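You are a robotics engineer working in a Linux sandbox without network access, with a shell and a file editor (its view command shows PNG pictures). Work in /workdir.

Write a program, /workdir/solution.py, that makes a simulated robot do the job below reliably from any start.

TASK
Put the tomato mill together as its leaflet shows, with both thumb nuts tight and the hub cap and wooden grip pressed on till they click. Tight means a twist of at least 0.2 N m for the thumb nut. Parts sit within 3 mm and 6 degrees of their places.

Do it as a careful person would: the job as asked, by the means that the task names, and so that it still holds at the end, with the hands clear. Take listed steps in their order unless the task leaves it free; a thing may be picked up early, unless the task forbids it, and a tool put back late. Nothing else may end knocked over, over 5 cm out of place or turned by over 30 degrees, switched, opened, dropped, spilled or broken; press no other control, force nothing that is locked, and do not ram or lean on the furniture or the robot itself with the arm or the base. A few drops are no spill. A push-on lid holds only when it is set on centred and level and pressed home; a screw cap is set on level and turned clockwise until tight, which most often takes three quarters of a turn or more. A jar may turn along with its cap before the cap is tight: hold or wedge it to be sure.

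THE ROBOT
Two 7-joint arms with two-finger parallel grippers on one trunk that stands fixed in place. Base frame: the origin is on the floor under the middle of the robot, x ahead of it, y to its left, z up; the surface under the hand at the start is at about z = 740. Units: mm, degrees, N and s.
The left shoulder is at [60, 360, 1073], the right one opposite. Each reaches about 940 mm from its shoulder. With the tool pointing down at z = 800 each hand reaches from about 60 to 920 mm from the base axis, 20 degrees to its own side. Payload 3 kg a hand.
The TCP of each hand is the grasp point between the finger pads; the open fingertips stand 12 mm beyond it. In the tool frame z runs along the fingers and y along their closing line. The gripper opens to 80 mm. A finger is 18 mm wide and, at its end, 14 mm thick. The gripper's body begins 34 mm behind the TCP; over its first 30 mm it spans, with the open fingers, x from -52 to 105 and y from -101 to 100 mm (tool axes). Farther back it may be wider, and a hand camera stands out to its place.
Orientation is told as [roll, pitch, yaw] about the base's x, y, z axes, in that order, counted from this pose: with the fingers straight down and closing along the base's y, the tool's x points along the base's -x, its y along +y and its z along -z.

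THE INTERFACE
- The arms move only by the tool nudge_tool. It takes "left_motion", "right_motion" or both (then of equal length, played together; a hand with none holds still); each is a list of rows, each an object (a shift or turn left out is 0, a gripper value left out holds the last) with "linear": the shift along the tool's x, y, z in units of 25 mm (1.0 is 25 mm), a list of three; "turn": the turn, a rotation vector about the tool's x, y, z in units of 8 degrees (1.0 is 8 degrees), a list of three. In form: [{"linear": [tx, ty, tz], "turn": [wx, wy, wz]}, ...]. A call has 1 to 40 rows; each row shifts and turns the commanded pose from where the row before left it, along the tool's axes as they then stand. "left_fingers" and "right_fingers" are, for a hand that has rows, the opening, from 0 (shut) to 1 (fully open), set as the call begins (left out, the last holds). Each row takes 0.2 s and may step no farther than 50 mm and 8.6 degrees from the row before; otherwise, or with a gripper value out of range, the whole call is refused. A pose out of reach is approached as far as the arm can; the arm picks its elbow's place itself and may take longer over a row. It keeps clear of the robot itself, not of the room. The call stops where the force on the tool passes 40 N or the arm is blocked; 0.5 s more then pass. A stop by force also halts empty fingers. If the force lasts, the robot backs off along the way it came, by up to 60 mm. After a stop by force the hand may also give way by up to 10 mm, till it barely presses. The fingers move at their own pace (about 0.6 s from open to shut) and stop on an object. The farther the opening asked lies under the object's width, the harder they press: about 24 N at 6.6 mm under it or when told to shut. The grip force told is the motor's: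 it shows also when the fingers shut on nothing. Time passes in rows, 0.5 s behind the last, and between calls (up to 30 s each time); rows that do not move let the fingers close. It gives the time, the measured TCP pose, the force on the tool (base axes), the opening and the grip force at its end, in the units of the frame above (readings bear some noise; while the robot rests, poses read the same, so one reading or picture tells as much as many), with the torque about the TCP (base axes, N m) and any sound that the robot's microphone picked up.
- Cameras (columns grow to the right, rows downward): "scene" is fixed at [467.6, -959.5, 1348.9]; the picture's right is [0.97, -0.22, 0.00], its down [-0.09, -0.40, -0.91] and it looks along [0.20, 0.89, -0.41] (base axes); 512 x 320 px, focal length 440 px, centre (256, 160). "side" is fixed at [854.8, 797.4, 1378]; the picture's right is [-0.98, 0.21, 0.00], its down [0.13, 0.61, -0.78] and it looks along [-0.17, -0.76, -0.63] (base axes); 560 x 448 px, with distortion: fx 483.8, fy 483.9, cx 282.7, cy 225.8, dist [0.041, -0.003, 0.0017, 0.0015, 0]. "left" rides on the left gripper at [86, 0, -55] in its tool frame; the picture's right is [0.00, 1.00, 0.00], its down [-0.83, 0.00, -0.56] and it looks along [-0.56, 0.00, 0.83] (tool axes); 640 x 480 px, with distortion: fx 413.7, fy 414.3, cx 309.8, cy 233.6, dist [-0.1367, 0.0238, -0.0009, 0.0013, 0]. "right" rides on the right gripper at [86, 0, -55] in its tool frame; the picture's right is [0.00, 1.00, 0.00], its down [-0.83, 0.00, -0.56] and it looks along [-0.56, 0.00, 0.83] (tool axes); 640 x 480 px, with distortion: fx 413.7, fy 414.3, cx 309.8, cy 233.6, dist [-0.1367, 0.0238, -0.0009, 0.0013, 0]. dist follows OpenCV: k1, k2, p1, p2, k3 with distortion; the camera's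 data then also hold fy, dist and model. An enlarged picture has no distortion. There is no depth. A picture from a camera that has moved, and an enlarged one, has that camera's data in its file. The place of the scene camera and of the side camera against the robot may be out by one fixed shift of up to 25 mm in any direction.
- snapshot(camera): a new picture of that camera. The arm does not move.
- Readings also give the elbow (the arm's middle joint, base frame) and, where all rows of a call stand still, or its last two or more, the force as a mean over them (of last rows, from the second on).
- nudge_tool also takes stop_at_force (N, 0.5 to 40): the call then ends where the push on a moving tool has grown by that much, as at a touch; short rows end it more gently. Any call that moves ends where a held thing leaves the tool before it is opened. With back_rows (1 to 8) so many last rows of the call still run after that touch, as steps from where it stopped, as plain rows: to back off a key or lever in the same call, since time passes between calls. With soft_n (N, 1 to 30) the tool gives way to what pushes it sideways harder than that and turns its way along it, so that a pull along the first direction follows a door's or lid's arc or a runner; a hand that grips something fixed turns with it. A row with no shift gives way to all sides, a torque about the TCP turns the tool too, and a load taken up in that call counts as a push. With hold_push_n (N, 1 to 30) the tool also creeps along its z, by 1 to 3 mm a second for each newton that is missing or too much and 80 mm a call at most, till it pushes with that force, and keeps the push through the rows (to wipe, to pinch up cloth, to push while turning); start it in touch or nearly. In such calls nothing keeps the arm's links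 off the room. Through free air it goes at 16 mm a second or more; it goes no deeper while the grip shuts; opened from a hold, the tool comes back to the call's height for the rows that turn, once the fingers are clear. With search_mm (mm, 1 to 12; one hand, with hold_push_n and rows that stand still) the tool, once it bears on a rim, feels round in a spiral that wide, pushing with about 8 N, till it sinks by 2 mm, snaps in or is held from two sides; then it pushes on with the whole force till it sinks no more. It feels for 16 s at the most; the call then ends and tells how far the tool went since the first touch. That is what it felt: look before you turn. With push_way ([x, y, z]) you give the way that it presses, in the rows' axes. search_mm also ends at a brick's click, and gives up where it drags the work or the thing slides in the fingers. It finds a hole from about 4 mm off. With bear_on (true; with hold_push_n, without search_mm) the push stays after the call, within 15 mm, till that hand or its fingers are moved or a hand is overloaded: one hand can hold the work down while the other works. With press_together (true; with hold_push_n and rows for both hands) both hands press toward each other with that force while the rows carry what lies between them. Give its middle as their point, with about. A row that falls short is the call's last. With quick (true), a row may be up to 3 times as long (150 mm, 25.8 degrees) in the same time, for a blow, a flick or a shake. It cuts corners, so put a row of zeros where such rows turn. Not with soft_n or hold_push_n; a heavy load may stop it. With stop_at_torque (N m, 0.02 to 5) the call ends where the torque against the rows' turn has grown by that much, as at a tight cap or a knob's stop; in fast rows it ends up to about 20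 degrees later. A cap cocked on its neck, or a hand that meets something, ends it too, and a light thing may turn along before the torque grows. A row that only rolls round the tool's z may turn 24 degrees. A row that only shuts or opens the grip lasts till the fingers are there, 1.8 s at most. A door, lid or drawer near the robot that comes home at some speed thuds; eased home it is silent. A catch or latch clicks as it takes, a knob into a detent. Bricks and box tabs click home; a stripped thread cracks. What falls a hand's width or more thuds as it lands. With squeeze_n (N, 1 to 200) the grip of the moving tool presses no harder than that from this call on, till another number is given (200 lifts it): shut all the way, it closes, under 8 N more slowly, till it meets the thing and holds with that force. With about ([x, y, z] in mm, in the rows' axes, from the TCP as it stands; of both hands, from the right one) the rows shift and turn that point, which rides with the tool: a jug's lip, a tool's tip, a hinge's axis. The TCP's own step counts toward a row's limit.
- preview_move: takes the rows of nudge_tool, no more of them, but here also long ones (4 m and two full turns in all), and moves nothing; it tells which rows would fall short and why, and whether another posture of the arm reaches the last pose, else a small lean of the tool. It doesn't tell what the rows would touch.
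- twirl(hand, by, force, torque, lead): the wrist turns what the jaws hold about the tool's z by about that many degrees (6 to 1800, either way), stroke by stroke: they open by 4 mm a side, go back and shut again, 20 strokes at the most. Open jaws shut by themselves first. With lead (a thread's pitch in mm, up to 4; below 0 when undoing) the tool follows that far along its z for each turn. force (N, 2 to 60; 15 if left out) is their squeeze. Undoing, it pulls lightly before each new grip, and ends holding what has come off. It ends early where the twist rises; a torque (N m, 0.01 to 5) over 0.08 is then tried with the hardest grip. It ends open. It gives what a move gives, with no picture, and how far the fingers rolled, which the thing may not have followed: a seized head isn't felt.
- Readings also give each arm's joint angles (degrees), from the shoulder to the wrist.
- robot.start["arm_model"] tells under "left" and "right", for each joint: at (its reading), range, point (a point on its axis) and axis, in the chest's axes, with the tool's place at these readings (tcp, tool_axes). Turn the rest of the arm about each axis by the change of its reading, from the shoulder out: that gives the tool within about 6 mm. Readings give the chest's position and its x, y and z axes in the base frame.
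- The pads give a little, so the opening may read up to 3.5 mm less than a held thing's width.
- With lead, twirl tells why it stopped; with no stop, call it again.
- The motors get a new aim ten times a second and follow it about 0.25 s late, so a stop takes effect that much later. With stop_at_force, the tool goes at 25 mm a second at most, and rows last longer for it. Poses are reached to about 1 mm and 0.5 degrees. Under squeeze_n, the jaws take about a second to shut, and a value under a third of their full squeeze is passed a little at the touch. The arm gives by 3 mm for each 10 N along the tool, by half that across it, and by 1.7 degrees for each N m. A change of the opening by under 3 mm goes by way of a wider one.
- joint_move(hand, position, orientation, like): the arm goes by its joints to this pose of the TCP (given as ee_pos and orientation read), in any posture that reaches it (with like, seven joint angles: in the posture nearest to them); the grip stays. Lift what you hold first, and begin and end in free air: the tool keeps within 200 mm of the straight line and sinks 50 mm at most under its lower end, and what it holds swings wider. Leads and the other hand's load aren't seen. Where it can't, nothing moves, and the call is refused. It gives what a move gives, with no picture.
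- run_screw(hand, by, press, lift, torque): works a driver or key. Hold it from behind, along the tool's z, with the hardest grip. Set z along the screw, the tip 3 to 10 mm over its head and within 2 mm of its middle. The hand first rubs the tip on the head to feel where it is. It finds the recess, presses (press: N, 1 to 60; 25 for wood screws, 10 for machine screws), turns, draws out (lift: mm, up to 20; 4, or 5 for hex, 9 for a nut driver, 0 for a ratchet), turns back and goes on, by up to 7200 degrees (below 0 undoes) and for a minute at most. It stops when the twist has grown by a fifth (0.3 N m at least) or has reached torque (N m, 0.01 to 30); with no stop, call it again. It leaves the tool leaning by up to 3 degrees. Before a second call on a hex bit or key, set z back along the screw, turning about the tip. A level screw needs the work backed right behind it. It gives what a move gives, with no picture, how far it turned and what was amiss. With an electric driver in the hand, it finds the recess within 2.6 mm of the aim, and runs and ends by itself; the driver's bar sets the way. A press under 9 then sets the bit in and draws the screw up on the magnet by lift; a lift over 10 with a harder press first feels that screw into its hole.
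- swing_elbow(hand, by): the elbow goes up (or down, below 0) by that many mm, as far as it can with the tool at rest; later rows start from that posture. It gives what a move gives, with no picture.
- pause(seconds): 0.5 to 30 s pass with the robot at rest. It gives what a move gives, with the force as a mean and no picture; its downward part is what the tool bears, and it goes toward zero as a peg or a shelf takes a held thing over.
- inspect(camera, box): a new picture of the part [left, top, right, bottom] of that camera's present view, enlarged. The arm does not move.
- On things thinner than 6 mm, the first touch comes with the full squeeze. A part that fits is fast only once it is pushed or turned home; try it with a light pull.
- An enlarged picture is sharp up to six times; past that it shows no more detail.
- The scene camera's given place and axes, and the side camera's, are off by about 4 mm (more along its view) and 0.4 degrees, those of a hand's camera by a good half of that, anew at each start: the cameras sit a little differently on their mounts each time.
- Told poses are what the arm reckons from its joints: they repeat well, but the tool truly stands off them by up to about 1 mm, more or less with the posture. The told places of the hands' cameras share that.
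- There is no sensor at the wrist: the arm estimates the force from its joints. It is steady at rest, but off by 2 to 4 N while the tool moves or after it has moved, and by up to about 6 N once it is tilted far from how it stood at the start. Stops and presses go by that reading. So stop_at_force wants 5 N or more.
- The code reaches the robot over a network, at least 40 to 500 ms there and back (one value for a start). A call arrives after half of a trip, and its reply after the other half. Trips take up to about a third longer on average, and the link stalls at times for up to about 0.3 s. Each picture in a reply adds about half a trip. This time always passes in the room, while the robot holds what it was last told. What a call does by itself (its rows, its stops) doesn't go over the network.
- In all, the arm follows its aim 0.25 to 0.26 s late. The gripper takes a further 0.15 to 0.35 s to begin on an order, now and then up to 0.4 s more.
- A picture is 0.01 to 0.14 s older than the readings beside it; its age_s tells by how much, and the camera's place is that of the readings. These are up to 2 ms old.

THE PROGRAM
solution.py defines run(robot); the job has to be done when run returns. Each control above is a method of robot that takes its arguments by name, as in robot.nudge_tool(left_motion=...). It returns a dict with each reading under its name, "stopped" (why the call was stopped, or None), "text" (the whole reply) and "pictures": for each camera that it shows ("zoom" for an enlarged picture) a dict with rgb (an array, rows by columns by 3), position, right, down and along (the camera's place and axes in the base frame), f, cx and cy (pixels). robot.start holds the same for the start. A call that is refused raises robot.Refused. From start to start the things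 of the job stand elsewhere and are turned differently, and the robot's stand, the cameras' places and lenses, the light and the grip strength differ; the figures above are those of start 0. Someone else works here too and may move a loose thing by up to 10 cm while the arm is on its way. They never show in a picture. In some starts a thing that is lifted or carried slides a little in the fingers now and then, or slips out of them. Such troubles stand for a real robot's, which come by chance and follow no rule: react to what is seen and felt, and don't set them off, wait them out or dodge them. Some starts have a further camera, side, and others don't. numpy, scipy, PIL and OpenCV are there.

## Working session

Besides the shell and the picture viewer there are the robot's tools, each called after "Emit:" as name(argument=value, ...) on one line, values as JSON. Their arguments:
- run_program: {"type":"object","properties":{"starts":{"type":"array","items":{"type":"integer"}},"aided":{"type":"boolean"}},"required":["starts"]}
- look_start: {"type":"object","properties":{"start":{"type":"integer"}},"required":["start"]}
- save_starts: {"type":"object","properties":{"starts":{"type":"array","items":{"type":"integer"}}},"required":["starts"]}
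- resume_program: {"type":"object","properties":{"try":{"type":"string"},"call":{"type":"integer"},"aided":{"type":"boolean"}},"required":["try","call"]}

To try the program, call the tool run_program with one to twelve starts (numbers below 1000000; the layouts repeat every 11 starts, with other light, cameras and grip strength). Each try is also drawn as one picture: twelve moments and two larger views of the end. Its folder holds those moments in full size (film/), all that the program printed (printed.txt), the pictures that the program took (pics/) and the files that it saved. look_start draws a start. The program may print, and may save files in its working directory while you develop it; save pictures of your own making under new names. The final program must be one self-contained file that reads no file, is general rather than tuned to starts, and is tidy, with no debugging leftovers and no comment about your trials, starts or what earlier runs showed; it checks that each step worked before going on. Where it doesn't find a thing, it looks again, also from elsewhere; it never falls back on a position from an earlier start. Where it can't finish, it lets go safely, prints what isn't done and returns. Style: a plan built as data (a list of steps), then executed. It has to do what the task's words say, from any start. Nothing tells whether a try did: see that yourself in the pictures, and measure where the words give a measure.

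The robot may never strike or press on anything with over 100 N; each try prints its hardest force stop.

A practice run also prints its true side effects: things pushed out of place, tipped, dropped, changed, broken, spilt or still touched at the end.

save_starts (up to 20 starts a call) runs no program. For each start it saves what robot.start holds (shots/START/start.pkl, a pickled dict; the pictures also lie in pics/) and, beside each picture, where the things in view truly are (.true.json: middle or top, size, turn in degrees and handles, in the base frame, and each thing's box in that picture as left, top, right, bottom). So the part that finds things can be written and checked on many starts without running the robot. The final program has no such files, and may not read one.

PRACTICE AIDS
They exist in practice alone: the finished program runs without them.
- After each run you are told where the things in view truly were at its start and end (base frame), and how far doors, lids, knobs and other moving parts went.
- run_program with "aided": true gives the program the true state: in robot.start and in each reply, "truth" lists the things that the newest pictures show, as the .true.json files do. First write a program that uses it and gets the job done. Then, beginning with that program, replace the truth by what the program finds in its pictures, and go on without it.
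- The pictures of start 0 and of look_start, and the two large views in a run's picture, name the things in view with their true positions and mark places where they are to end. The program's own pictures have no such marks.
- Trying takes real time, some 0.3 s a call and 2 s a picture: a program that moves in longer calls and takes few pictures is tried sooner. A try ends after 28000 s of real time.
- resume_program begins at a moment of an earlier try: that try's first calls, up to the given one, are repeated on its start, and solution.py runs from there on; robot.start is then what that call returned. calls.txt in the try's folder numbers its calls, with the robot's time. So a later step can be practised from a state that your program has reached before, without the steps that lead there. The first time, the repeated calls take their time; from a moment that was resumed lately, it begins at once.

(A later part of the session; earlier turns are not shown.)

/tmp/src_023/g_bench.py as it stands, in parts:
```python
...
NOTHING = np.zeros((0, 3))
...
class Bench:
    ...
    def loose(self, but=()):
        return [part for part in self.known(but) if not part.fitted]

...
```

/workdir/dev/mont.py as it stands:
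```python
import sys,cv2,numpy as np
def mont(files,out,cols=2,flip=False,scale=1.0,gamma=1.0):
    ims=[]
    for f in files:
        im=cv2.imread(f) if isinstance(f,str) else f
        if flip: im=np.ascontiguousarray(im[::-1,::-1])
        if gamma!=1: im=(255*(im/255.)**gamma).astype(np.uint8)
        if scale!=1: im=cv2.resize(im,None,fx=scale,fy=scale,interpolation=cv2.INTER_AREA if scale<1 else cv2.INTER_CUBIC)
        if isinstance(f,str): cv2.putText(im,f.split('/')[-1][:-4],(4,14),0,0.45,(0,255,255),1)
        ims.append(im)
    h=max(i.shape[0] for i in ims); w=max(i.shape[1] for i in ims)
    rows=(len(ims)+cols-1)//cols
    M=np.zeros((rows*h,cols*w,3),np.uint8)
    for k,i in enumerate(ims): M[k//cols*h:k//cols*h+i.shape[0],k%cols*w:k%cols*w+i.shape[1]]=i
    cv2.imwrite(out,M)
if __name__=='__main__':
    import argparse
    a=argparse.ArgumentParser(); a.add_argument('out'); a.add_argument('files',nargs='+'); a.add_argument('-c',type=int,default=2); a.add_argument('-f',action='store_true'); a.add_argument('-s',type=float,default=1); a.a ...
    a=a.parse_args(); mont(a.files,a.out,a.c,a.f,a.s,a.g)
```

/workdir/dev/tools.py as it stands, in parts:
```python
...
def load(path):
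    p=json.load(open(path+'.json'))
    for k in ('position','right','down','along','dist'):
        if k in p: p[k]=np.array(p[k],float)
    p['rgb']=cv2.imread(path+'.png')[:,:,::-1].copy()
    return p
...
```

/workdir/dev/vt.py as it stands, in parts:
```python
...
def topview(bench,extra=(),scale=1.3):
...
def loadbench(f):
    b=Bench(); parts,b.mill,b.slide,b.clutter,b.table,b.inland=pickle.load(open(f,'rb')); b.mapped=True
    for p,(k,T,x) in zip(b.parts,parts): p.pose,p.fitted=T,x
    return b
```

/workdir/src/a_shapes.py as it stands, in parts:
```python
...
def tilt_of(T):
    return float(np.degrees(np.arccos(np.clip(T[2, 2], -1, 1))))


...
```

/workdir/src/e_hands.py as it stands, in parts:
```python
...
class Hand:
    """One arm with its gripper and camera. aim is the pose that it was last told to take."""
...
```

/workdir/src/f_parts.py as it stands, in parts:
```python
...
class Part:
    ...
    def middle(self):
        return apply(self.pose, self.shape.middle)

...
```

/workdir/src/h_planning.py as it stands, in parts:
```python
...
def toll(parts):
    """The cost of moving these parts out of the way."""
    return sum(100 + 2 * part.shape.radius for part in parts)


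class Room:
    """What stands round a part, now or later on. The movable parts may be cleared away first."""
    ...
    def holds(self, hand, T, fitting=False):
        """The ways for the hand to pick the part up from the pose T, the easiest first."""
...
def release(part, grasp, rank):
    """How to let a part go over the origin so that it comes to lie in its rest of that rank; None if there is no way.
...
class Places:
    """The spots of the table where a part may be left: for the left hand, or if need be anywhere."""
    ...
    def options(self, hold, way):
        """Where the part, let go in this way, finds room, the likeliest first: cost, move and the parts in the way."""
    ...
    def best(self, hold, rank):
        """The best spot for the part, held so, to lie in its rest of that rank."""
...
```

```bash
cd /workdir; export OMP_NUM_THREADS=1 OPENBLAS_NUM_THREADS=1; head -14 mk/201.txt | cut -c1-140; cat > /tmp/pd.py <<'E'
exec(open('/workdir/dev/vt.py').read())
f,kind=sys.argv[1:3]; b=loadbench(f'/workdir/mk/{f}.pkl')
class R: start=pickle.load(open('/workdir/shots/0/start.pkl','rb'))
hands=[Hand(R,n,dict(R.start)) for n in('left','right')]
for h in hands: h.aim=h.home
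cv2.imwrite('/workdir/v/a.png',topview(b))
for part in [p for p in b.loose() if p.kind==kind]:
  print(part.middle().round(),tilt_of(part.pose))
  for mov in ([],b.loose([part])):
    t=time.time(); room=Room(b,part,mov); hs=sorted((h for x in hands for h in room.holds(x,part.pose)),key=lambda h:h.cost+toll(h.others))
    print('clearing',bool(mov),len(hs),'%.1fs'%(time.time()-t))
    for rank in range(len(part.rests)):
        ok=[h for h in hs if release(part,h.grasp,rank)]; pl=Places(b,room,hands[0],NOTHING,False)
        print('  rank',rank,len(ok))
        for h in ok[:4]:
            t=time.time(); w=release(part,h.grasp,rank); s=pl.best(h,rank)
            print('     ',h.hand.name,round(h.cost),'w',h.grasp.width,'lean',round(180-tilt_of(h.tool)),[o.kind for o in h.others],'rel',round(w.cost),round(180-tilt_of(w.tool)),'opts',len(pl.options(h,w)),'spot',np.round(s.cost),'%.1fs'%(time.time()-t))
E
python3 /tmp/pd.py 201_0 sieve; python3 /tmp/pd.py 203_0 nut
```

```text
     2 survey     ['stand', 'left']  14s cpu 0.1  tool [ 460.  340. 1103.] yaw 0 lean 0
    16 pick       ['bridge', 'left']  17s cpu 0.1  tool [704. 102. 768.] yaw -91 lean 0
    32 set_down   ['left', 'left']  10s cpu 0.2  tool [591.  -9. 800.] yaw -91 lean 0
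    43 drag       ['left']  25s cpu 0.3  tool [720. 130. 955.] yaw 84 lean 0
     0 carry_out  ['stand', 'left']  68s cpu 8.2  tool [720. 130. 955.] yaw 84 lean 0
    68 pick       ['cup', 'left']  16s cpu 0.2  tool [622. 281. 804.] yaw -74 lean 0
    68 bring_on   ['cup', 'left']  27s cpu 0.5  tool [727. 114. 808.] yaw -73 lean 0
    68 carry_out  ['cup', 'left']  30s cpu 0.6  tool [727. 114. 853.] yaw -73 lean 0
    98 pick       ['bowl', 'left']  15s cpu 0.1  tool [827. 337. 800.] yaw -77 lean 24
    98 bring_on   ['bowl', 'left']  43s cpu 0.6  tool [708. 109. 864.] yaw -73 lean 24
    98 carry_out  ['bowl', 'left']  48s cpu 0.6  tool [701. 107. 907.] yaw -73 lean 24
   ** pushes for sieve [(138, 'r', [-4.0, 20.0], []), (330, 'r', [13.0, -15.0], ['spindle'])]
   157 push       ['sieve', 'left']  25s cpu 0.2  tool [ 460.  340. 1103.] yaw 0 lean 0
   146 bring_on   ['sieve', 'left']  36s cpu 25.2  tool [ 460.  340. 1103.] yaw 0 lean 0
[876. -67. 750.] 0.0
clearing False 4 0.1s
  rank 0 4
      right 74 w 11 lean 26 [] rel 0 26 opts 5600 spot inf 1.3s
      right 75 w 11 lean 26 [] rel 0 26 opts 5600 spot inf 1.6s
      right 83 w 11 lean 26 [] rel 0 26 opts 5600 spot inf 1.6s
      right 95 w 11 lean 26 [] rel 0 26 opts 5600 spot inf 1.4s
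  rank 1 0
clearing True 18 0.3s
  rank 0 18
      right 74 w 11 lean 26 [] rel 0 26 opts 11041 spot inf 1.9s
      right 75 w 11 lean 26 [] rel 0 26 opts 11041 spot inf 1.9s
      right 83 w 11 lean 26 [] rel 0 26 opts 11041 spot inf 1.9s
      right 95 w 11 lean 26 [] rel 0 26 opts 11041 spot inf 2.0s
  rank 1 0
[626. 112. 753.] 90.00000052331418
clearing False 2 0.1s
  rank 0 0
  rank 1 2
      left 15 w 26.5 lean 26 [] rel 0 26 opts 16106 spot inf 2.9s
      left 21 w 26.5 lean 26 [] rel 0 26 opts 16106 spot inf 2.8s
  rank 2 0
clearing True 2 0.1s
  rank 0 0
  rank 1 2
      left 15 w 26.5 lean 26 [] rel 0 26 opts 17451 spot inf 4.3s
      left 21 w 26.5 lean 26 [] rel 0 26 opts 17451 spot inf 4.3s
  rank 2 0
```

```bash
cd /workdir; ls; wc -l src/*; cat src/a_shapes.py src/b_models.py
```

```text
dev
mk
pics
runs
shots
solution.py
src
start0
v
   224 src/a_shapes.py
    52 src/b_models.py
   264 src/c_vision.py
    96 src/d_search.py
   181 src/e_hands.py
   178 src/f_parts.py
   150 src/g_bench.py
   256 src/h_planning.py
   725 src/i_job.py
  2126 total
"""Put the tomato mill together.

The left hand builds the mill with its fingers pointing down. The right hand fetches what lies
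beyond the left one's reach and watches each fit from the side. Parts are found by matching solid
models of them to the hand cameras' pictures. Units are mm, degrees and N; poses are 4 x 4 matrices.
"""
import functools
import itertools
from collections import namedtuple

import cv2
import numpy as np
from scipy import ndimage
from scipy.spatial import cKDTree
from scipy.spatial.transform import Rotation

# ---------------------------------------------------------------- poses

X, Y, Z = np.eye(3)


def pose(at=(0, 0, 0), turn=(0, 0, 0)):
    """A pose from a place and a rotation vector in degrees."""
    T = np.eye(4)
    T[:3, :3] = cv2.Rodrigues(np.radians(np.asarray(turn, float)))[0]
    T[:3, 3] = at
    return T


def inverse(T):
    out = np.eye(4)
    out[:3, :3] = T[:3, :3].T
    out[:3, 3] = -T[:3, 3] @ T[:3, :3]
    return out


def apply(T, points):
    return np.asarray(points, float) @ T[:3, :3].T + T[:3, 3]


def nudged(T, shift=(0, 0, 0), turn=(0, 0, 0)):
    """T shifted along the base axes and turned about its own origin."""
    out = pose(turn=turn) @ T
    out[:3, 3] = T[:3, 3] + shift
    return out


def turn_of(R):
    return np.degrees(Rotation.from_matrix(R[:3, :3]).as_rotvec())


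def slid_to(T, other):
    """T moved toward the other pose as far as a level slide and a turn about the vertical go."""
    return nudged(T, (other - T)[:3, 3] * (1, 1, 0), turn_of(other @ inverse(T)) * Z)


def heading(v):
    return float(np.degrees(np.arctan2(v[1], v[0])))


def towards(angle):
    return np.array([np.cos(np.radians(angle)), np.sin(np.radians(angle)), 0.0])


def wrap(angle, period=360):
    return (angle + period / 2) % period - period / 2


def tilt_of(T):
    return float(np.degrees(np.arccos(np.clip(T[2, 2], -1, 1))))


def unit(v):
    return v / (np.linalg.norm(v, axis=-1, keepdims=True) + 1e-12)


def flat(v):
    return float(np.hypot(v[0], v[1]))


def few(points, count=40):
    return points[::len(points) // count + 1]


def dots(a, b):
    return np.einsum("...i,...i->...", a, b)


# ---------------------------------------------------------------- solid models


class Solid:
    """A regular section with the given radius at each height, drawn out along x and y by stretch."""

    def __init__(self, profile, sides=64, at=None, stretch=(0, 0), hollow=False, tone="steel"):
        self.r, self.z = np.array(profile, float).T
        self.sides, self.stretch, self.hollow, self.tone = sides, np.array(stretch, float), hollow, tone
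        self.at = np.eye(4) if at is None else at
        self.back = inverse(self.at)

    def depth(self, points):
        p = apply(self.back, points)
        x, y = (np.maximum(np.abs(p[..., k]) - self.stretch[k], 0) for k in (0, 1))
        if self.sides == 4:
            out = np.maximum(x, y)
        elif self.sides == 6:
            out = np.maximum(x, 0.5 * x + 0.866 * y)
        else:
            out = np.hypot(x, y)
        z = p[..., 2]
        return np.minimum(np.interp(z, self.z, self.r) - out, np.minimum(z - self.z[0], self.z[-1] - z))

    def mesh(self):
        """Rings of corners from the bottom's middle to the top's, and the normals of the faces between."""
        step = 2 * np.pi / self.sides
        angles = (np.arange(self.sides) + 0.5) * step
        ring = np.stack([np.cos(angles), np.sin(angles)], 1) / (np.cos(step / 2) if self.sides <= 6 else 1)
        r, z = np.r_[0, self.r, 0], np.r_[self.z[0], self.z, self.z[-1]]
        xy = r[:, None, None] * ring + np.sign(ring) * self.stretch * (r > 0)[:, None, None]
        corners = np.dstack([xy, np.repeat(z[:, None], self.sides, 1)])
        slope = unit(np.stack([np.diff(z), -np.diff(r)], 1))
        normals = np.dstack([np.outer(slope[:, 0], np.cos(angles + step / 2)),
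                             np.outer(slope[:, 0], np.sin(angles + step / 2)),
                             np.repeat(slope[:, 1:], self.sides, 1)])
        return apply(self.at, corners), normals @ self.at[:3, :3].T * (-1 if self.hollow else 1)

    def edges(self, step):
        """Points on the mesh's edges, with their directions and the normals on either side."""
        corners, normals = self.mesh()
        rows = []
        for k in range(1, len(corners) - 1):
            ring = np.vstack([corners[k], corners[k][:1]])
            run = np.r_[0, np.cumsum(np.linalg.norm(np.diff(ring, axis=0), axis=1))]
            s = np.arange(step / 2, run[-1], step)
            i = np.searchsorted(run, s) - 1
            way = unit(ring[i + 1] - ring[i])
            rows.append(np.stack([ring[i] + way * (s - run[i])[:, None], way, normals[k - 1, i], normals[k, i]], 1))
            rise = corners[k + 1] - corners[k]
            count = int(round(np.linalg.norm(rise[0]) / step)) if k < len(corners) - 2 else 0
            for share in (np.arange(count) + 0.5) / max(count, 1):
                rows.append(np.stack([corners[k] + share * rise, unit(rise), np.roll(normals[k], 1, 0), normals[k]], 1))
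        return np.concatenate(rows)

    def skin(self, step):
        """Points strewn over the faces, with their normals."""
        corners, normals = self.mesh()
        a, b, c, d = corners[:-1], np.roll(corners, -1, 1)[:-1], corners[1:], np.roll(corners, -1, 1)[1:]
        area = np.linalg.norm(np.cross(d - a, c - b), axis=-1).ravel() / 2
        chance = np.random.default_rng(0)
        count = int(area.sum() / step ** 2) + 4
        i = np.searchsorted(np.cumsum(area), (np.arange(count) + 0.5) / count * area.sum())
        a, b, c, d = (v.reshape(-1, 3)[i] for v in (a, b, c, d))
        s, t = chance.random((2, count, 1))
        return np.stack([(a + s * (b - a)) * (1 - t) + (c + s * (d - c)) * t, normals.reshape(-1, 3)[i]], 1)


def box(low, high, at=None, tone="steel"):
    low, high = np.array(low, float), np.array(high, float)
    half = (high - low) / 2
    r = min(half[:2])
    place = (np.eye(4) if at is None else at) @ pose((low + high) / 2)
    return Solid([(r, -half[2]), (r, half[2])], 4, place, half[:2] - r, tone=tone)


def bore(r, z0, z1, x=0.0, sides=64, tone="steel"):
    return Solid([(r, z0), (r, z1)], sides, pose((x, 0, 0)), hollow=True, tone=tone)


class Shape:
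    """A body made of solids, less the hollow ones."""

    def __init__(self, solids, step=1.5):
        self.solids, self.step = solids, step
        rows = np.concatenate([s.edges(step) for s in solids])
        p, _, a, b = rows.transpose(1, 0, 2)
        crease = dots(a, b) < 0.8
        inside = sum(self.depth(p + 0.3 * (i * a + j * b)) > 0 for i in (1, -1) for j in (1, -1))
        smooth = (self.depth(p + 0.3 * a) < 0) & (self.depth(p - 0.3 * a) > 0)
        keep = np.where(crease, inside % 2 == 1, smooth)
        self.lines, self.crease = rows[keep], crease[keep]
        skins = [s.skin(2 * step) for s in solids]
        tones = np.concatenate([[s.tone] * len(k) for s, k in zip(solids, skins)])
        p, n = np.concatenate(skins).transpose(1, 0, 2)
        keep = (self.depth(p + 0.3 * n) < 0) & (self.depth(p - 0.3 * n) > 0)
        self.skin, self.normals, self.tones = p[keep], n[keep], tones[keep]
        points = np.vstack([self.skin, self.lines[self.crease, 0]])
        self.low, self.high = points.min(0), points.max(0)
        self.middle = (self.low + self.high) / 2
        self.radius = float(np.linalg.norm(points - self.middle, axis=1).max())
        order = np.argsort(-np.linalg.norm(points - self.middle, axis=1))
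        self.cloud = points[order][np.unique(np.round(points[order] / 5), axis=0, return_index=True)[1]]

    def depth(self, points):
        """About how far each point lies inside (below 0: outside)."""
        depth = np.max([s.depth(points) for s in self.solids if not s.hollow], 0)
        for s in self.solids:
            if s.hollow:
                depth = np.minimum(depth, -s.depth(points))
        return depth

    def bottom(self, T):
        """The height of the lowest point in the pose T."""
        return float((self.lines[:, 0] @ T[2, :3]).min() + T[2, 3])

    def outline(self, eye):
        """The edges that face the eye, as points and directions."""
        p, way, a, b = self.lines.transpose(1, 0, 2)
        front_a, front_b = dots(eye - p, a) > 0, dots(eye - p, b) > 0
        keep = (front_a != front_b) | self.crease
        return p[keep], way[keep]

    def hides(self, points, eye):
        """Which of the points this body hides from the eye."""
        way = unit(eye - points) + 1e-9
        a, b = (self.low - points) / way, (self.high - points) / way
        near = np.maximum(np.minimum(a, b).max(1), 1.2)
        far = np.minimum(np.maximum(a, b).min(1), np.linalg.norm(eye - points, axis=1))
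        hidden = np.zeros(len(points), bool)
        counts = np.maximum(np.ceil((far - near) / 1.8), 0).astype(int)
        ray = np.repeat(np.arange(len(points)), counts)
        along = near[ray] + 1.8 * (np.arange(len(ray)) - np.repeat(np.cumsum(counts) - counts, counts))
        if len(ray):
            hidden[ray[self.depth(points[ray] + along[:, None] * way[ray]) > 0.25]] = True
        return hidden


POST = 78.0        # the posts' distance from the mill's axis
CRANK = 48.0       # the crank pin's distance from the axis
BLADES = [pose(turn=angle * Z) @ pose((0, 6.3, 9), 46 * X) for angle in (30.5, 150.5, 270.5)]       # of the spindle


def post(x):
    return Solid([(8, 18), (8, 123), (4, 123), (4, 173), (3.2, 173.5), (2.9, 176)], at=pose((x, 0, 0)))


SHAPES = {
    "stand": Shape([Solid([(8, 4), (8, 16), (6, 18)], stretch=(87, 49.5), tone="red"), Solid([(20, 0), (20, 4)]),
                    Solid([(47.3, 18), (47.3, 22)], tone="red"), bore(43, 18, 22, tone="red"),
                    post(POST), post(-POST)], 1.5),
    "cup": Shape([Solid([(41, 0), (41, 52)], tone="white"), bore(38, 3, 52)], 3),
    "bowl": Shape([Solid([(44, 0), (44, 7), (63, 50)]), box((-91, -12, 45), (91, 12, 50)),
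                   Solid([(34, 0), (34, 3), (41, 3), (41, 7), (60, 50)], hollow=True),
                   bore(5, 45, 50, POST), bore(5, 45, 50, -POST)], 2.5),
    "sieve": Shape([Solid([(40, 0), (40, 3), (6, 3), (6, 16), (4.5, 21)])], 2),
    "spindle": Shape([Solid([(11.3, 0), (12, 14), (12, 25)], tone="black"), Solid([(7, 25), (7, 80.5), (6, 81.5)]),
                      Solid([(5.1, 81.5), (5.1, 92), (4.1, 94)], 6), Solid([(3, 94), (3, 100), (2, 102)]),
                      *[box((10.5, -10, -1.7), (36, 10, 1.7), blade, "black") for blade in BLADES],
                      bore(6.5, 0, 19, tone="black")], 1.2),
    "sleeve": Shape([Solid([(9.45, 0), (9.45, 22)], tone="black"), bore(4.5, 0, 22, tone="black")], 1),
    "spring": Shape([Solid([(10.1, 0), (10.1, 40.6)], tone="wire"), bore(8.3, 0, 41, tone="wire")], 1),
    "bridge": Shape([box((-91, -14, 0), (91, 14, 12), tone="red"), bore(7.8, 0, 12, tone="red"),
                     bore(4.9, 0, 12, POST, tone="red"), bore(4.9, 0, 12, -POST, tone="red")], 2),
    "nut": Shape([Solid([(8, 0), (8, 4.4), (13.5, 4.4), (13.5, 13.8)], tone="brass"), bore(4.4, 0, 14, tone="brass")], 1),
    "crank": Shape([Solid([(12.3, 0), (12.3, 12)]), box((8, -6.5, 0), (56, 6.5, 12)), bore(5.4, 0, 12, sides=6),
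                    Solid([(4, 12), (4, 26), (3, 28)], at=pose((CRANK, 0, 0)))], 1),
    "cap": Shape([Solid([(10.3, 0), (10.3, 11.2), (9.6, 12.8), (5, 13.7), (1, 14)], tone="red"), bore(3.3, 0, 9, tone="red")], 1),
    "grip": Shape([Solid([(12.5, 0), (12.5, 31.5), (11.05, 34.6), (1, 35.6)], tone="wood"), bore(4.3, 0, 18, tone="wood")], 1),
}

# Edges of the finger on the tool's +y side, measured from its pad's face.
FINGER_EDGES = np.array([
    [(8.4, 13.4, 9.35), (8.3, 1.5, 9.45)], [(8.68, 14.44, 7.0), (9.02, 14.23, -5.8)],
    [(8.35, 9.36, 8.5), (8.7, 9.35, 0.0)], [(8.6, 7.98, -6.76), (-7.4, 8.0, -6.77)],
    [(-8.4, 0.7, -6.2), (-8.06, 7.4, -6.57)], [(-8.8, 8.5, -7.6), (-10.3, 16.3, -21.5)],
    [(9.0, 16.1, -7.4), (10.0, 22.0, -17.0)]])
FINGER = Shape([box((-9.5, 0, -7), (9.5, 15, 12)),
                box((-11, 0, -26), (11, 8.5, 1), pose((0, 7.3, -6.5), (30, 0, 0))),
                box((-11.5, 15.5, -40), (11.5, 28, -22))], 3)
# What the hand takes up besides its fingers: body, plug, camera with its bracket, wrist and cable.
PALM = Shape([box((-24, -101, -60), (24, 101, -34)), box((-32, -102, -112), (32, 102, -42)),
              box((-53, -30, -85), (-24, 30, -39)), box((70, -16, -85), (108, 16, -44)),
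              box((24, -16, -105), (90, 16, -62)), Solid([(52, -330), (52, -105)]),
              box((-25, 0, -165), (25, 92, -112), pose(turn=(0, 0, -45)))], 4)
# The underside of a ball as thick as the forearm.
BALL = np.array([apply(pose(turn=slope * towards(angle)), -54 * Z)
                 for slope, step in ((0, 360), (28, 60), (60, 30)) for angle in range(0, 360, step)])
```

```bash
cd /workdir; cat src/e_hands.py src/f_parts.py
```

```text
# ---------------------------------------------------------------- the hands


class Trouble(Exception):
    """Something didn't go as meant; the step may be tried again after a new look round."""


class Stuck(Trouble):
    """There is no way to move a part as things stand."""


DOWN = pose(turn=(0, 180, 0))


def tool_pose(at, yaw, lean=(0, 0, 0)):
    """The fingers straight down at this yaw, then leant over by a level rotation vector."""
    return pose(at, lean) @ pose(turn=(0, 0, yaw)) @ DOWN


def lean_of(T):
    return unit(np.cross(T[:3, 2], Z)) * (180 - tilt_of(T))


def yaw_of(T):
    return heading((pose(turn=-lean_of(T)) @ T @ DOWN)[:3, 0])


def raised(T, height):
    return nudged(T, (0, 0, height))


class Hand:
    """One arm with its gripper and camera. aim is the pose that it was last told to take."""

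    def __init__(self, robot, name, readings):
        self.robot, self.name, self.readings = robot, name, readings
        model = robot.start["arm_model"][name]
        self.shoulder = robot.start["chest position"] + np.array(model["point"][1]) @ robot.start["chest axes"]
        self.side = np.sign(self.shoulder[1])
        self.rolls = np.sort(-np.sign(np.dot(model["axis"][6], model["tool_axes"][2])) * np.array(model["range"][6]))
        self.home = tool_pose(self.shoulder + (400, -20 * self.side, 30), 0)
        self.posture = list(readings[name + "_joint angles"])
        self.aim, self.mount, self.grey = self.tool, CAMERA, None
        self.held, self.hold, self.heard = None, None, ""
        self.carried = None         # the held part's pose in the tool's frame
        self.wide = View(robot.start["pictures"][name], name, self.tool, self.width)

    @property
    def tool(self):
        T = pose(self.readings[self.name + "_ee_pos"])
        T[:3, :3] = Rotation.from_euler("xyz", self.readings[self.name + "_orientation"], degrees=True).as_matrix()
        return T @ DOWN

    @property
    def width(self):
        return self.readings[self.name + "_width"]

    @property
    def twisted(self):
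        """Whether the shoulder has wound itself toward its stop, which shortens the arm's reach."""
        return abs(self.readings[self.name + "_joint angles"][0]) > 105

    def bodies(self):
        return [(PALM, self.tool)] + finger_bodies(self.tool, self.width)

    def call(self, control, **arguments):
        reply = getattr(self.robot, control)(**arguments)
        self.readings.update({key: value for key, value in reply.items() if key.startswith(("left_", "right_"))})
        self.heard += str(reply.get("heard") or "")
        return reply

    def yaw(self, T):
        """The yaw of a pose, counted the way that the wrist can turn to it."""
        straight = heading(T[:3, 3] - self.shoulder) + self.rolls.mean()
        return straight + wrap(yaw_of(T) - straight)

    def reach(self, T):
        """The way from the shoulder to the wrist's middle joint in this pose."""
        flange = T[:3, 3] - 210 * T[:3, 2] - self.shoulder
        return flange - 88 * unit(flange - (flange @ T[:3, 2]) * T[:3, 2])

    def forearm(self, T):
        """Points on the underside of the wrist and the forearm in this pose."""
        reach = self.reach(T)
        across, back = unit(np.cross(T[:3, 2], reach)), 0.42 * Z - 0.9 * unit(reach * (1, 1, 0))
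        middles = np.array([(-50, 0), (0, 0), (50, 0), *itertools.product((-25, 25), (50, 100, 150))]) @ [across, back]
        return (self.shoulder + reach + middles[:, None] + BALL).reshape(-1, 3)

    def strain(self, T):
        """How awkward a pose is for the arm; infinite where it is out of reach."""
        stretch = np.linalg.norm(self.reach(T))
        roll = self.yaw(T) - heading(T[:3, 3] - self.shoulder)
        spare = min(roll - self.rolls[0], self.rolls[1] - roll)
        apart = flat(T[:3, 3] - 200 * T[:3, 2] - self.home[:3, 3] * (1, -1, 1))      # from the other hand at rest
        if not 280 < stretch < 715 or spare < 10 or apart < 245:
            return np.inf
        return 2 * max(stretch - 695, 0) + 0.7 * max(35 - spare, 0)

    def line(self, start, goal, pace, swing=8):
        """Poses after start up to goal, at most pace mm and swing degrees apart."""
        a, b = (np.r_[T[:3, 3], lean_of(T), self.yaw(T)] for T in (start, goal))
        change = b - a
        count = max(np.linalg.norm(change[:3]) / pace, (np.linalg.norm(change[3:6]) + abs(change[6])) / swing, 1)
        count = int(np.ceil(count - 1e-6))
        return [tool_pose(p[:3], p[6], p[3:6]) for p in a + np.outer(np.arange(1, count + 1) / count, change)]

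    def path(self, corners, pace, swing=8):
        return [T for a, b in zip([self.aim] + corners, corners) for T in self.line(a, b, pace, swing)]

    def rows(self, poses):
        steps = [inverse(a) @ b for a, b in zip([self.aim] + poses, poses)]
        return {self.name + "_motion": [{"linear": (s[:3, 3] / 25).tolist(), "turn": (turn_of(s) / 8).tolist()}
                                        for s in steps]}

    def can_follow(self, corners):
        """Ask the robot whether the arm gets through these poses."""
        return "fall short" not in self.call("preview_move", **self.rows(self.path(corners, 400, 60)))["text"]

    def follow(self, poses, **options):
        """Go through the poses; tells why the arm stopped, if it did."""
        while poses:
            piece, poses = poses[:40], poses[40:]
            stopped = self.call("nudge_tool", **self.rows(piece), **options)["stopped"]
            emptied = "left the tool" in (stopped or "")
            if self.held and (emptied or self.width < 0.5 * self.hold.grasp.width):
                part, self.held, self.aim = self.held, None, self.tool
                part.pose = None
                raise Trouble(f"the {part.kind} slipped out of the fingers")
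            if emptied:     # late news of a slip that is already known
                self.aim = self.tool
                poses = piece[np.argmin([np.linalg.norm(T - self.aim) for T in piece]):] + poses
            elif stopped:
                way = unit(piece[-1][:3, 3] - self.aim[:3, 3])
                straight = "stop_at_force" in options
                self.aim = nudged(self.aim, way * (way @ (self.tool - self.aim)[:3, 3])) if straight else self.tool
                return stopped
            else:
                self.aim = piece[-1]
        return None

    def move(self, corners, pace=45, **options):
        """Move through free air, and take what the arm ends off its aim into the reckoning."""
        stopped = self.follow(self.path(corners, pace), **options)
        shift, turn = (self.tool - self.aim)[:3, 3], turn_of(self.tool @ inverse(self.aim))
        self.aim = nudged(self.aim, shift - 0.6 * np.clip(shift, -0.8, 0.8), turn - 0.6 * np.clip(turn, -0.4, 0.4))
        if stopped or np.linalg.norm(shift) > 12:
            raise Trouble(f"the {self.name} hand didn't get where it was sent ({stopped or 'out of reach'})")

    def untwist(self):
        """Go home by the joints, in the posture of the start."""
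        self.move([raised(self.aim, max(self.home[2, 3] - self.aim[2, 3], 0))])
        reply = self.call("joint_move", hand=self.name, position=self.home[:3, 3].tolist(), orientation=[0, 0, 0],
                          like=self.posture)
        self.aim = self.tool if reply["stopped"] else self.home

    def feel(self, goal, force=6, pace=2):
        """Move straight to the goal, gently; tells whether a touch ended the move."""
        return bool(self.follow(self.path([goal], pace), stop_at_force=force))

    def rub(self, middle, radius, twist):
        """Go once round a small level circle, twisting to and fro."""
        self.follow([nudged(middle, radius * towards(angle), Z * twist * np.sin(np.radians(2 * angle)))
                     for angle in range(0, 360, 24)] + [middle] * 2)

    def fingers(self, opening):
        """Open to so many mm, or shut with 0."""
        self.follow([self.aim] * (3 if opening == 0 else 2), **{self.name + "_fingers": min(opening / 80, 1.0)})

    def look(self, points=None):
        """A picture of all that the camera sees, or an enlarged one of these points."""
        if points is None:
            picture = self.call("snapshot", camera=self.name)["pictures"][self.name]
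        else:
            spots = np.clip(self.wide.project(apply(self.wide.tool @ inverse(self.tool), points)), 0, self.wide.size)
            half = np.array([4, 3]) * np.clip((np.ptp(spots, axis=0) / (8, 6)).max() + 7, 14, 80)
            middle = np.clip((spots.min(0) + spots.max(0)) / 2, half, self.wide.size - half)
            frame = [int(round(v)) for v in (*(middle - half), *(middle + half))]
            picture = self.call("inspect", camera=self.name, box=frame)["pictures"]["zoom"]
        return View(picture, self.name, self.tool, self.width, self.mount, self.grey)


# ---------------------------------------------------------------- the parts and how they are held

SPARE = 14      # how much wider than a part the fingers open
STEADY = 16     # a part that is let go leaning by no more than so many degrees merely rocks into place
NUT = 26.5      # a thumb nut's width
PITCHES = (0, 13, 26, 38, 45, 64, 77, 90, 103, 116, 154, 167)


class Grasp(namedtuple("Grasp", "pose width cost fits leeway", defaults=(False, STEADY))):
    """The tool's pose in a part's frame, and the part's width there.

    fits: it is good for fitting the part. leeway: how far the part, held so, may lean and still fall the right way.
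    """

    @property
    def opening(self):
        return min(self.width + SPARE, 80)


def pinches(width, heights, back, spins=range(0, 360, 15), pitches=PITCHES, x=0):
    """Grasps across an axis: from above, squarely or off the pads' middle, or pitched about the fingers' closing line."""
    ways = [(sign * pitch, 0, behind) for pitch in pitches if pitch for sign in (1, -1) for behind in (back, 8)]
    ways += [(0, aside, back) for aside in (0, -5, 5) if 0 in pitches]
    return [Grasp(pose((x, 0, height), spin * Z) @ pose(turn=pitch * Y) @ DOWN @ pose((aside, 0, -behind)), width,
                  8 * rank + 6 * (behind > back) + 10 * abs(aside) + 2 * x, pitch == aside == x == 0)
            for rank, height in enumerate(heights) for spin in spins for pitch, aside, behind in ways]


def bar_pinches(width, offsets, height, back):
    """Grasps across a bar, at its middle or, when that can't be got at, farther along."""
    return [Grasp(pose((sign * offset, 0, height), (0, sign * pitch, 0)) @ DOWN @ pose((0, 0, -back), (0, 0, flip)),
                  width, 1.3 * offset + pitch, offset == pitch == 0)
            for offset in offsets for sign in (1, -1) for pitch in PITCHES[:5] for flip in (0, 180)]


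def rim_pinches(width, radius, height, lean, spins):
    """Grasps of a wall from above."""
    return [Grasp(pose(turn=(0, 0, spin)) @ pose((0, radius, height), (-lean, 0, 0)) @ DOWN @ pose(turn=(0, 0, flip)),
                  width, 0, True) for spin in spins for flip in (0, 180)]


def righting(width, frames, pitches, backs, leeway):
    """Grasps for turning a fallen part back: they close along each frame's y and are pitched about it."""
    return [Grasp(frame @ pose(turn=pitch * Y) @ DOWN @ pose((0, 0, -back), (0, 0, flip)), width, 60 + back, False, leeway)
            for frame in frames for pitch in pitches for back in backs for flip in (0, 180)]


def all_round(at):
    return [pose(turn=spin * Z) @ pose(at) for spin in range(0, 360, 15)]


# period: the turn about its axis that brings a part back to the same look (0: round); flips: both ends are
# alike; rests: the directions in its own frame that may point up when it lies on the table, the right one first.
Kind = namedtuple("Kind", "period flips rests grasps")
KINDS = {
    "stand": Kind(180, False, [Z], []),
    "bridge": Kind(180, True, [Z, Y], bar_pinches(28, (0, 12, 25, 45, 70), 8, 6) + righting(
        12, [pose((x, 0, 6), (-90, 0, 0)) for x in (-50, -20, 20, 50)], (-13, 0, 13, 167, 180, 193), [11], 56)),
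    "bowl": Kind(180, False, [Z], rim_pinches(4, 59.7, 46, 24, (-15, 0, 15, 165, 180, 195))),
    "cup": Kind(0, False, [Z, X], rim_pinches(3, 39.5, 50, 0, range(0, 360, 15))
                + righting(3, all_round((0, 39.5, 46)), (-48, 48), [4], STEADY)),
    "spindle": Kind(120, False, [Z, (0.69, 0.69, -0.23)],
                    pinches(14, [71], 3, pitches=PITCHES[:8]) + pinches(14, [58], 5, pitches=PITCHES[2:8])
                    + righting(20, [blade @ pose((32, 0, 0)) for blade in BLADES], range(30, 151, 20), [2], STEADY)
                    + righting(3.4, [blade @ pose((32, 0, 0), 90 * X) for blade in BLADES], range(50, 131, 20), [2], STEADY)),
    "sieve": Kind(0, False, [Z, (0.45, 0, -0.89)], pinches(11, [17], 3, pitches=PITCHES[:5])
                  + righting(74.5, all_round((13, 0, 1.5)), (108, 118, 128), [12], 64)),
    "crank": Kind(360, False, [Z, (-0.1, 1, 0), (-0.1, -1, 0), (0.27, 0, -0.96)],
                  pinches(24.5, [9.5], 6, (-30, -15, 0, 15, 30, 150, 165, 180, 195, 210), PITCHES[:3])
                  + pinches(8, [23], 5, pitches=PITCHES[:2], x=CRANK)
                  + righting(68.5, [pose((22, 0, 6), (0, 0, yaw)) for yaw in (84, 96)], (-90, -70, -50, 50, 70, 90), (8, 11), 24)
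                  + righting(13, [pose((x, 0, 6)) for x in (28, 50)], (120, 135, 164, 190), [6], 72)
                  + righting(12, [pose((x, 0, 6), 90 * X) for x in (0, 26)], (-26, 0, 26, 154, 180, 206), [8], STEADY)),
    "grip": Kind(0, False, [Z, X, -Z], pinches(24, [26, 12], 6)),
    "nut": Kind(0, False, [Z, X, -Z], pinches(NUT, [9], 6)),
    "sleeve": Kind(0, True, [Z, X], pinches(18.5, [16], 6)),
    "cap": Kind(0, False, [Z, X, -Z], pinches(20, [8.5], 6)),
    "spring": Kind(0, True, [Z, X], pinches(20, [35], 5)),
}
CORES = {"bowl": 65, "crank": 16}       # the radius of a round body that tells nothing of a part's turn
DROOPS = {"crank": 3}                   # by about how many degrees a fitted part hangs down in its play


class Part:
    """A part of the mill. Its pose is None while it isn't known."""

    def __init__(self, kind):
        self.kind, self.shape = kind, SHAPES[kind]
        self.period, self.flips, rests, self.grasps = KINDS[kind]
        self.rests = unit(np.array(rests))
        self.pose, self.fitted, self.clicked = None, False, False
        self.decoys = []        # places where it was looked for in vain

    def points(self, T=None):
        return apply(self.pose if T is None else T, self.shape.cloud)

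    def middle(self):
        return apply(self.pose, self.shape.middle)

    def lose(self, T):
        """Note that the part isn't in the pose T, where it was thought to be."""
        self.pose = None
        self.decoys.append(apply(T, self.shape.middle))

    def resting(self, turned, floor=TABLE):
        """The pose raised or lowered till the part just touches the floor."""
        return raised(turned, floor - self.shape.bottom(turned))

    def rest_poses(self, floor=TABLE):
        """Each way that the part may lie, with the turn after which it looks the same."""
        poses = [pose(turn=unit(np.cross(up, Z) + 1e-6 * Y) * np.degrees(np.arccos(up[2]))) for up in self.rests]
        return [(self.resting(T, floor), self.period if abs(T[2, 2]) > 0.999 else 180 if self.flips else 360) for T in poses]

    def turned_over(self, T):
        return T @ pose(2 * self.shape.middle * Z, (0, 180, 0))

    def upright(self):
        return abs(self.pose[2, 2]) > 0.95 if self.flips else self.pose[2, 2] > 0.95

    def fit_turn(self, T, views, others):
        """The pose T turned about the part's axis as its ears or its arm show."""
        if self.kind not in CORES:
            return T
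        result = best_fit(fit([(self.shape, T @ pose(turn=angle * Z))], views, (0.4, 0.4, 0.4, 0.3, 0.7, 3), others,
                              (3, 1.2, 0.8), T, lambda points: np.hypot(*(points - T[:3, 3]).T[:2]) > CORES[self.kind])
                          for angle in (0, -5, 5, -10, 10))
        return result.pose if result.good else T


@functools.cache
def finger_points(opening):
    return np.vstack([apply(T, shape.cloud) for shape, T in finger_bodies(np.eye(4), opening)])


def hand_points(opening):
    return np.vstack([finger_points(round(opening)), PALM.cloud])


class Relief:
    """How high the things on the table stand, cell by cell."""
    CELL, LOW, SHAPE = 2, np.array([380, -560]), (340, 560)

    def __init__(self, points):
        self.heights = {0: np.full(self.SHAPE, TABLE, np.float32)}
        np.maximum.at(self.heights[0], self.cells(points), points[:, 2].astype(np.float32))

    @classmethod
    def cells(cls, points):
        cells = np.clip(((points[..., :2] - cls.LOW) / cls.CELL).astype(int), 0, np.subtract(cls.SHAPE, 1))
        return cells[..., 0], cells[..., 1]

    @classmethod
    def inland(cls, points):
        """How far each cell lies inside the hull of the points."""
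        outline = cv2.convexHull(np.stack(cls.cells(points)[::-1], 1).astype(np.int32))
        return cls.CELL * cv2.distanceTransform(cv2.fillConvexPoly(np.zeros(cls.SHAPE, np.uint8), outline, 1), cv2.DIST_L2, 3)

    def widened(self, berth):
        """The heights with each thing grown by berth mm to all sides."""
        if berth not in self.heights:
            x, y = np.indices((berth // self.CELL * 2 + 1,) * 2) - berth // self.CELL
            disc = np.hypot(x, y) < berth / self.CELL + 0.5
            self.heights[berth] = cv2.dilate(self.heights[0], disc.astype(np.uint8))
        return self.heights[berth]

    def gap(self, points, berth):
        """The least height of the points over anything within berth mm of them."""
        return float((points[:, 2] - self.widened(berth)[self.cells(points)]).min())

    def crowding(self, tool, opening):
        """How tight it is for the open hand to come down to this pose; infinite where it doesn't fit."""
        fingers, palm = apply(tool, finger_points(round(opening))), apply(tool, PALM.cloud)
        for cost, berth in ((0, 14), (6, 8), (20, 4), (45, 2)):
            if self.gap(fingers, berth) > 0.8 and self.gap(palm, berth + 4) > 3.5:
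                return cost
        return np.inf
```

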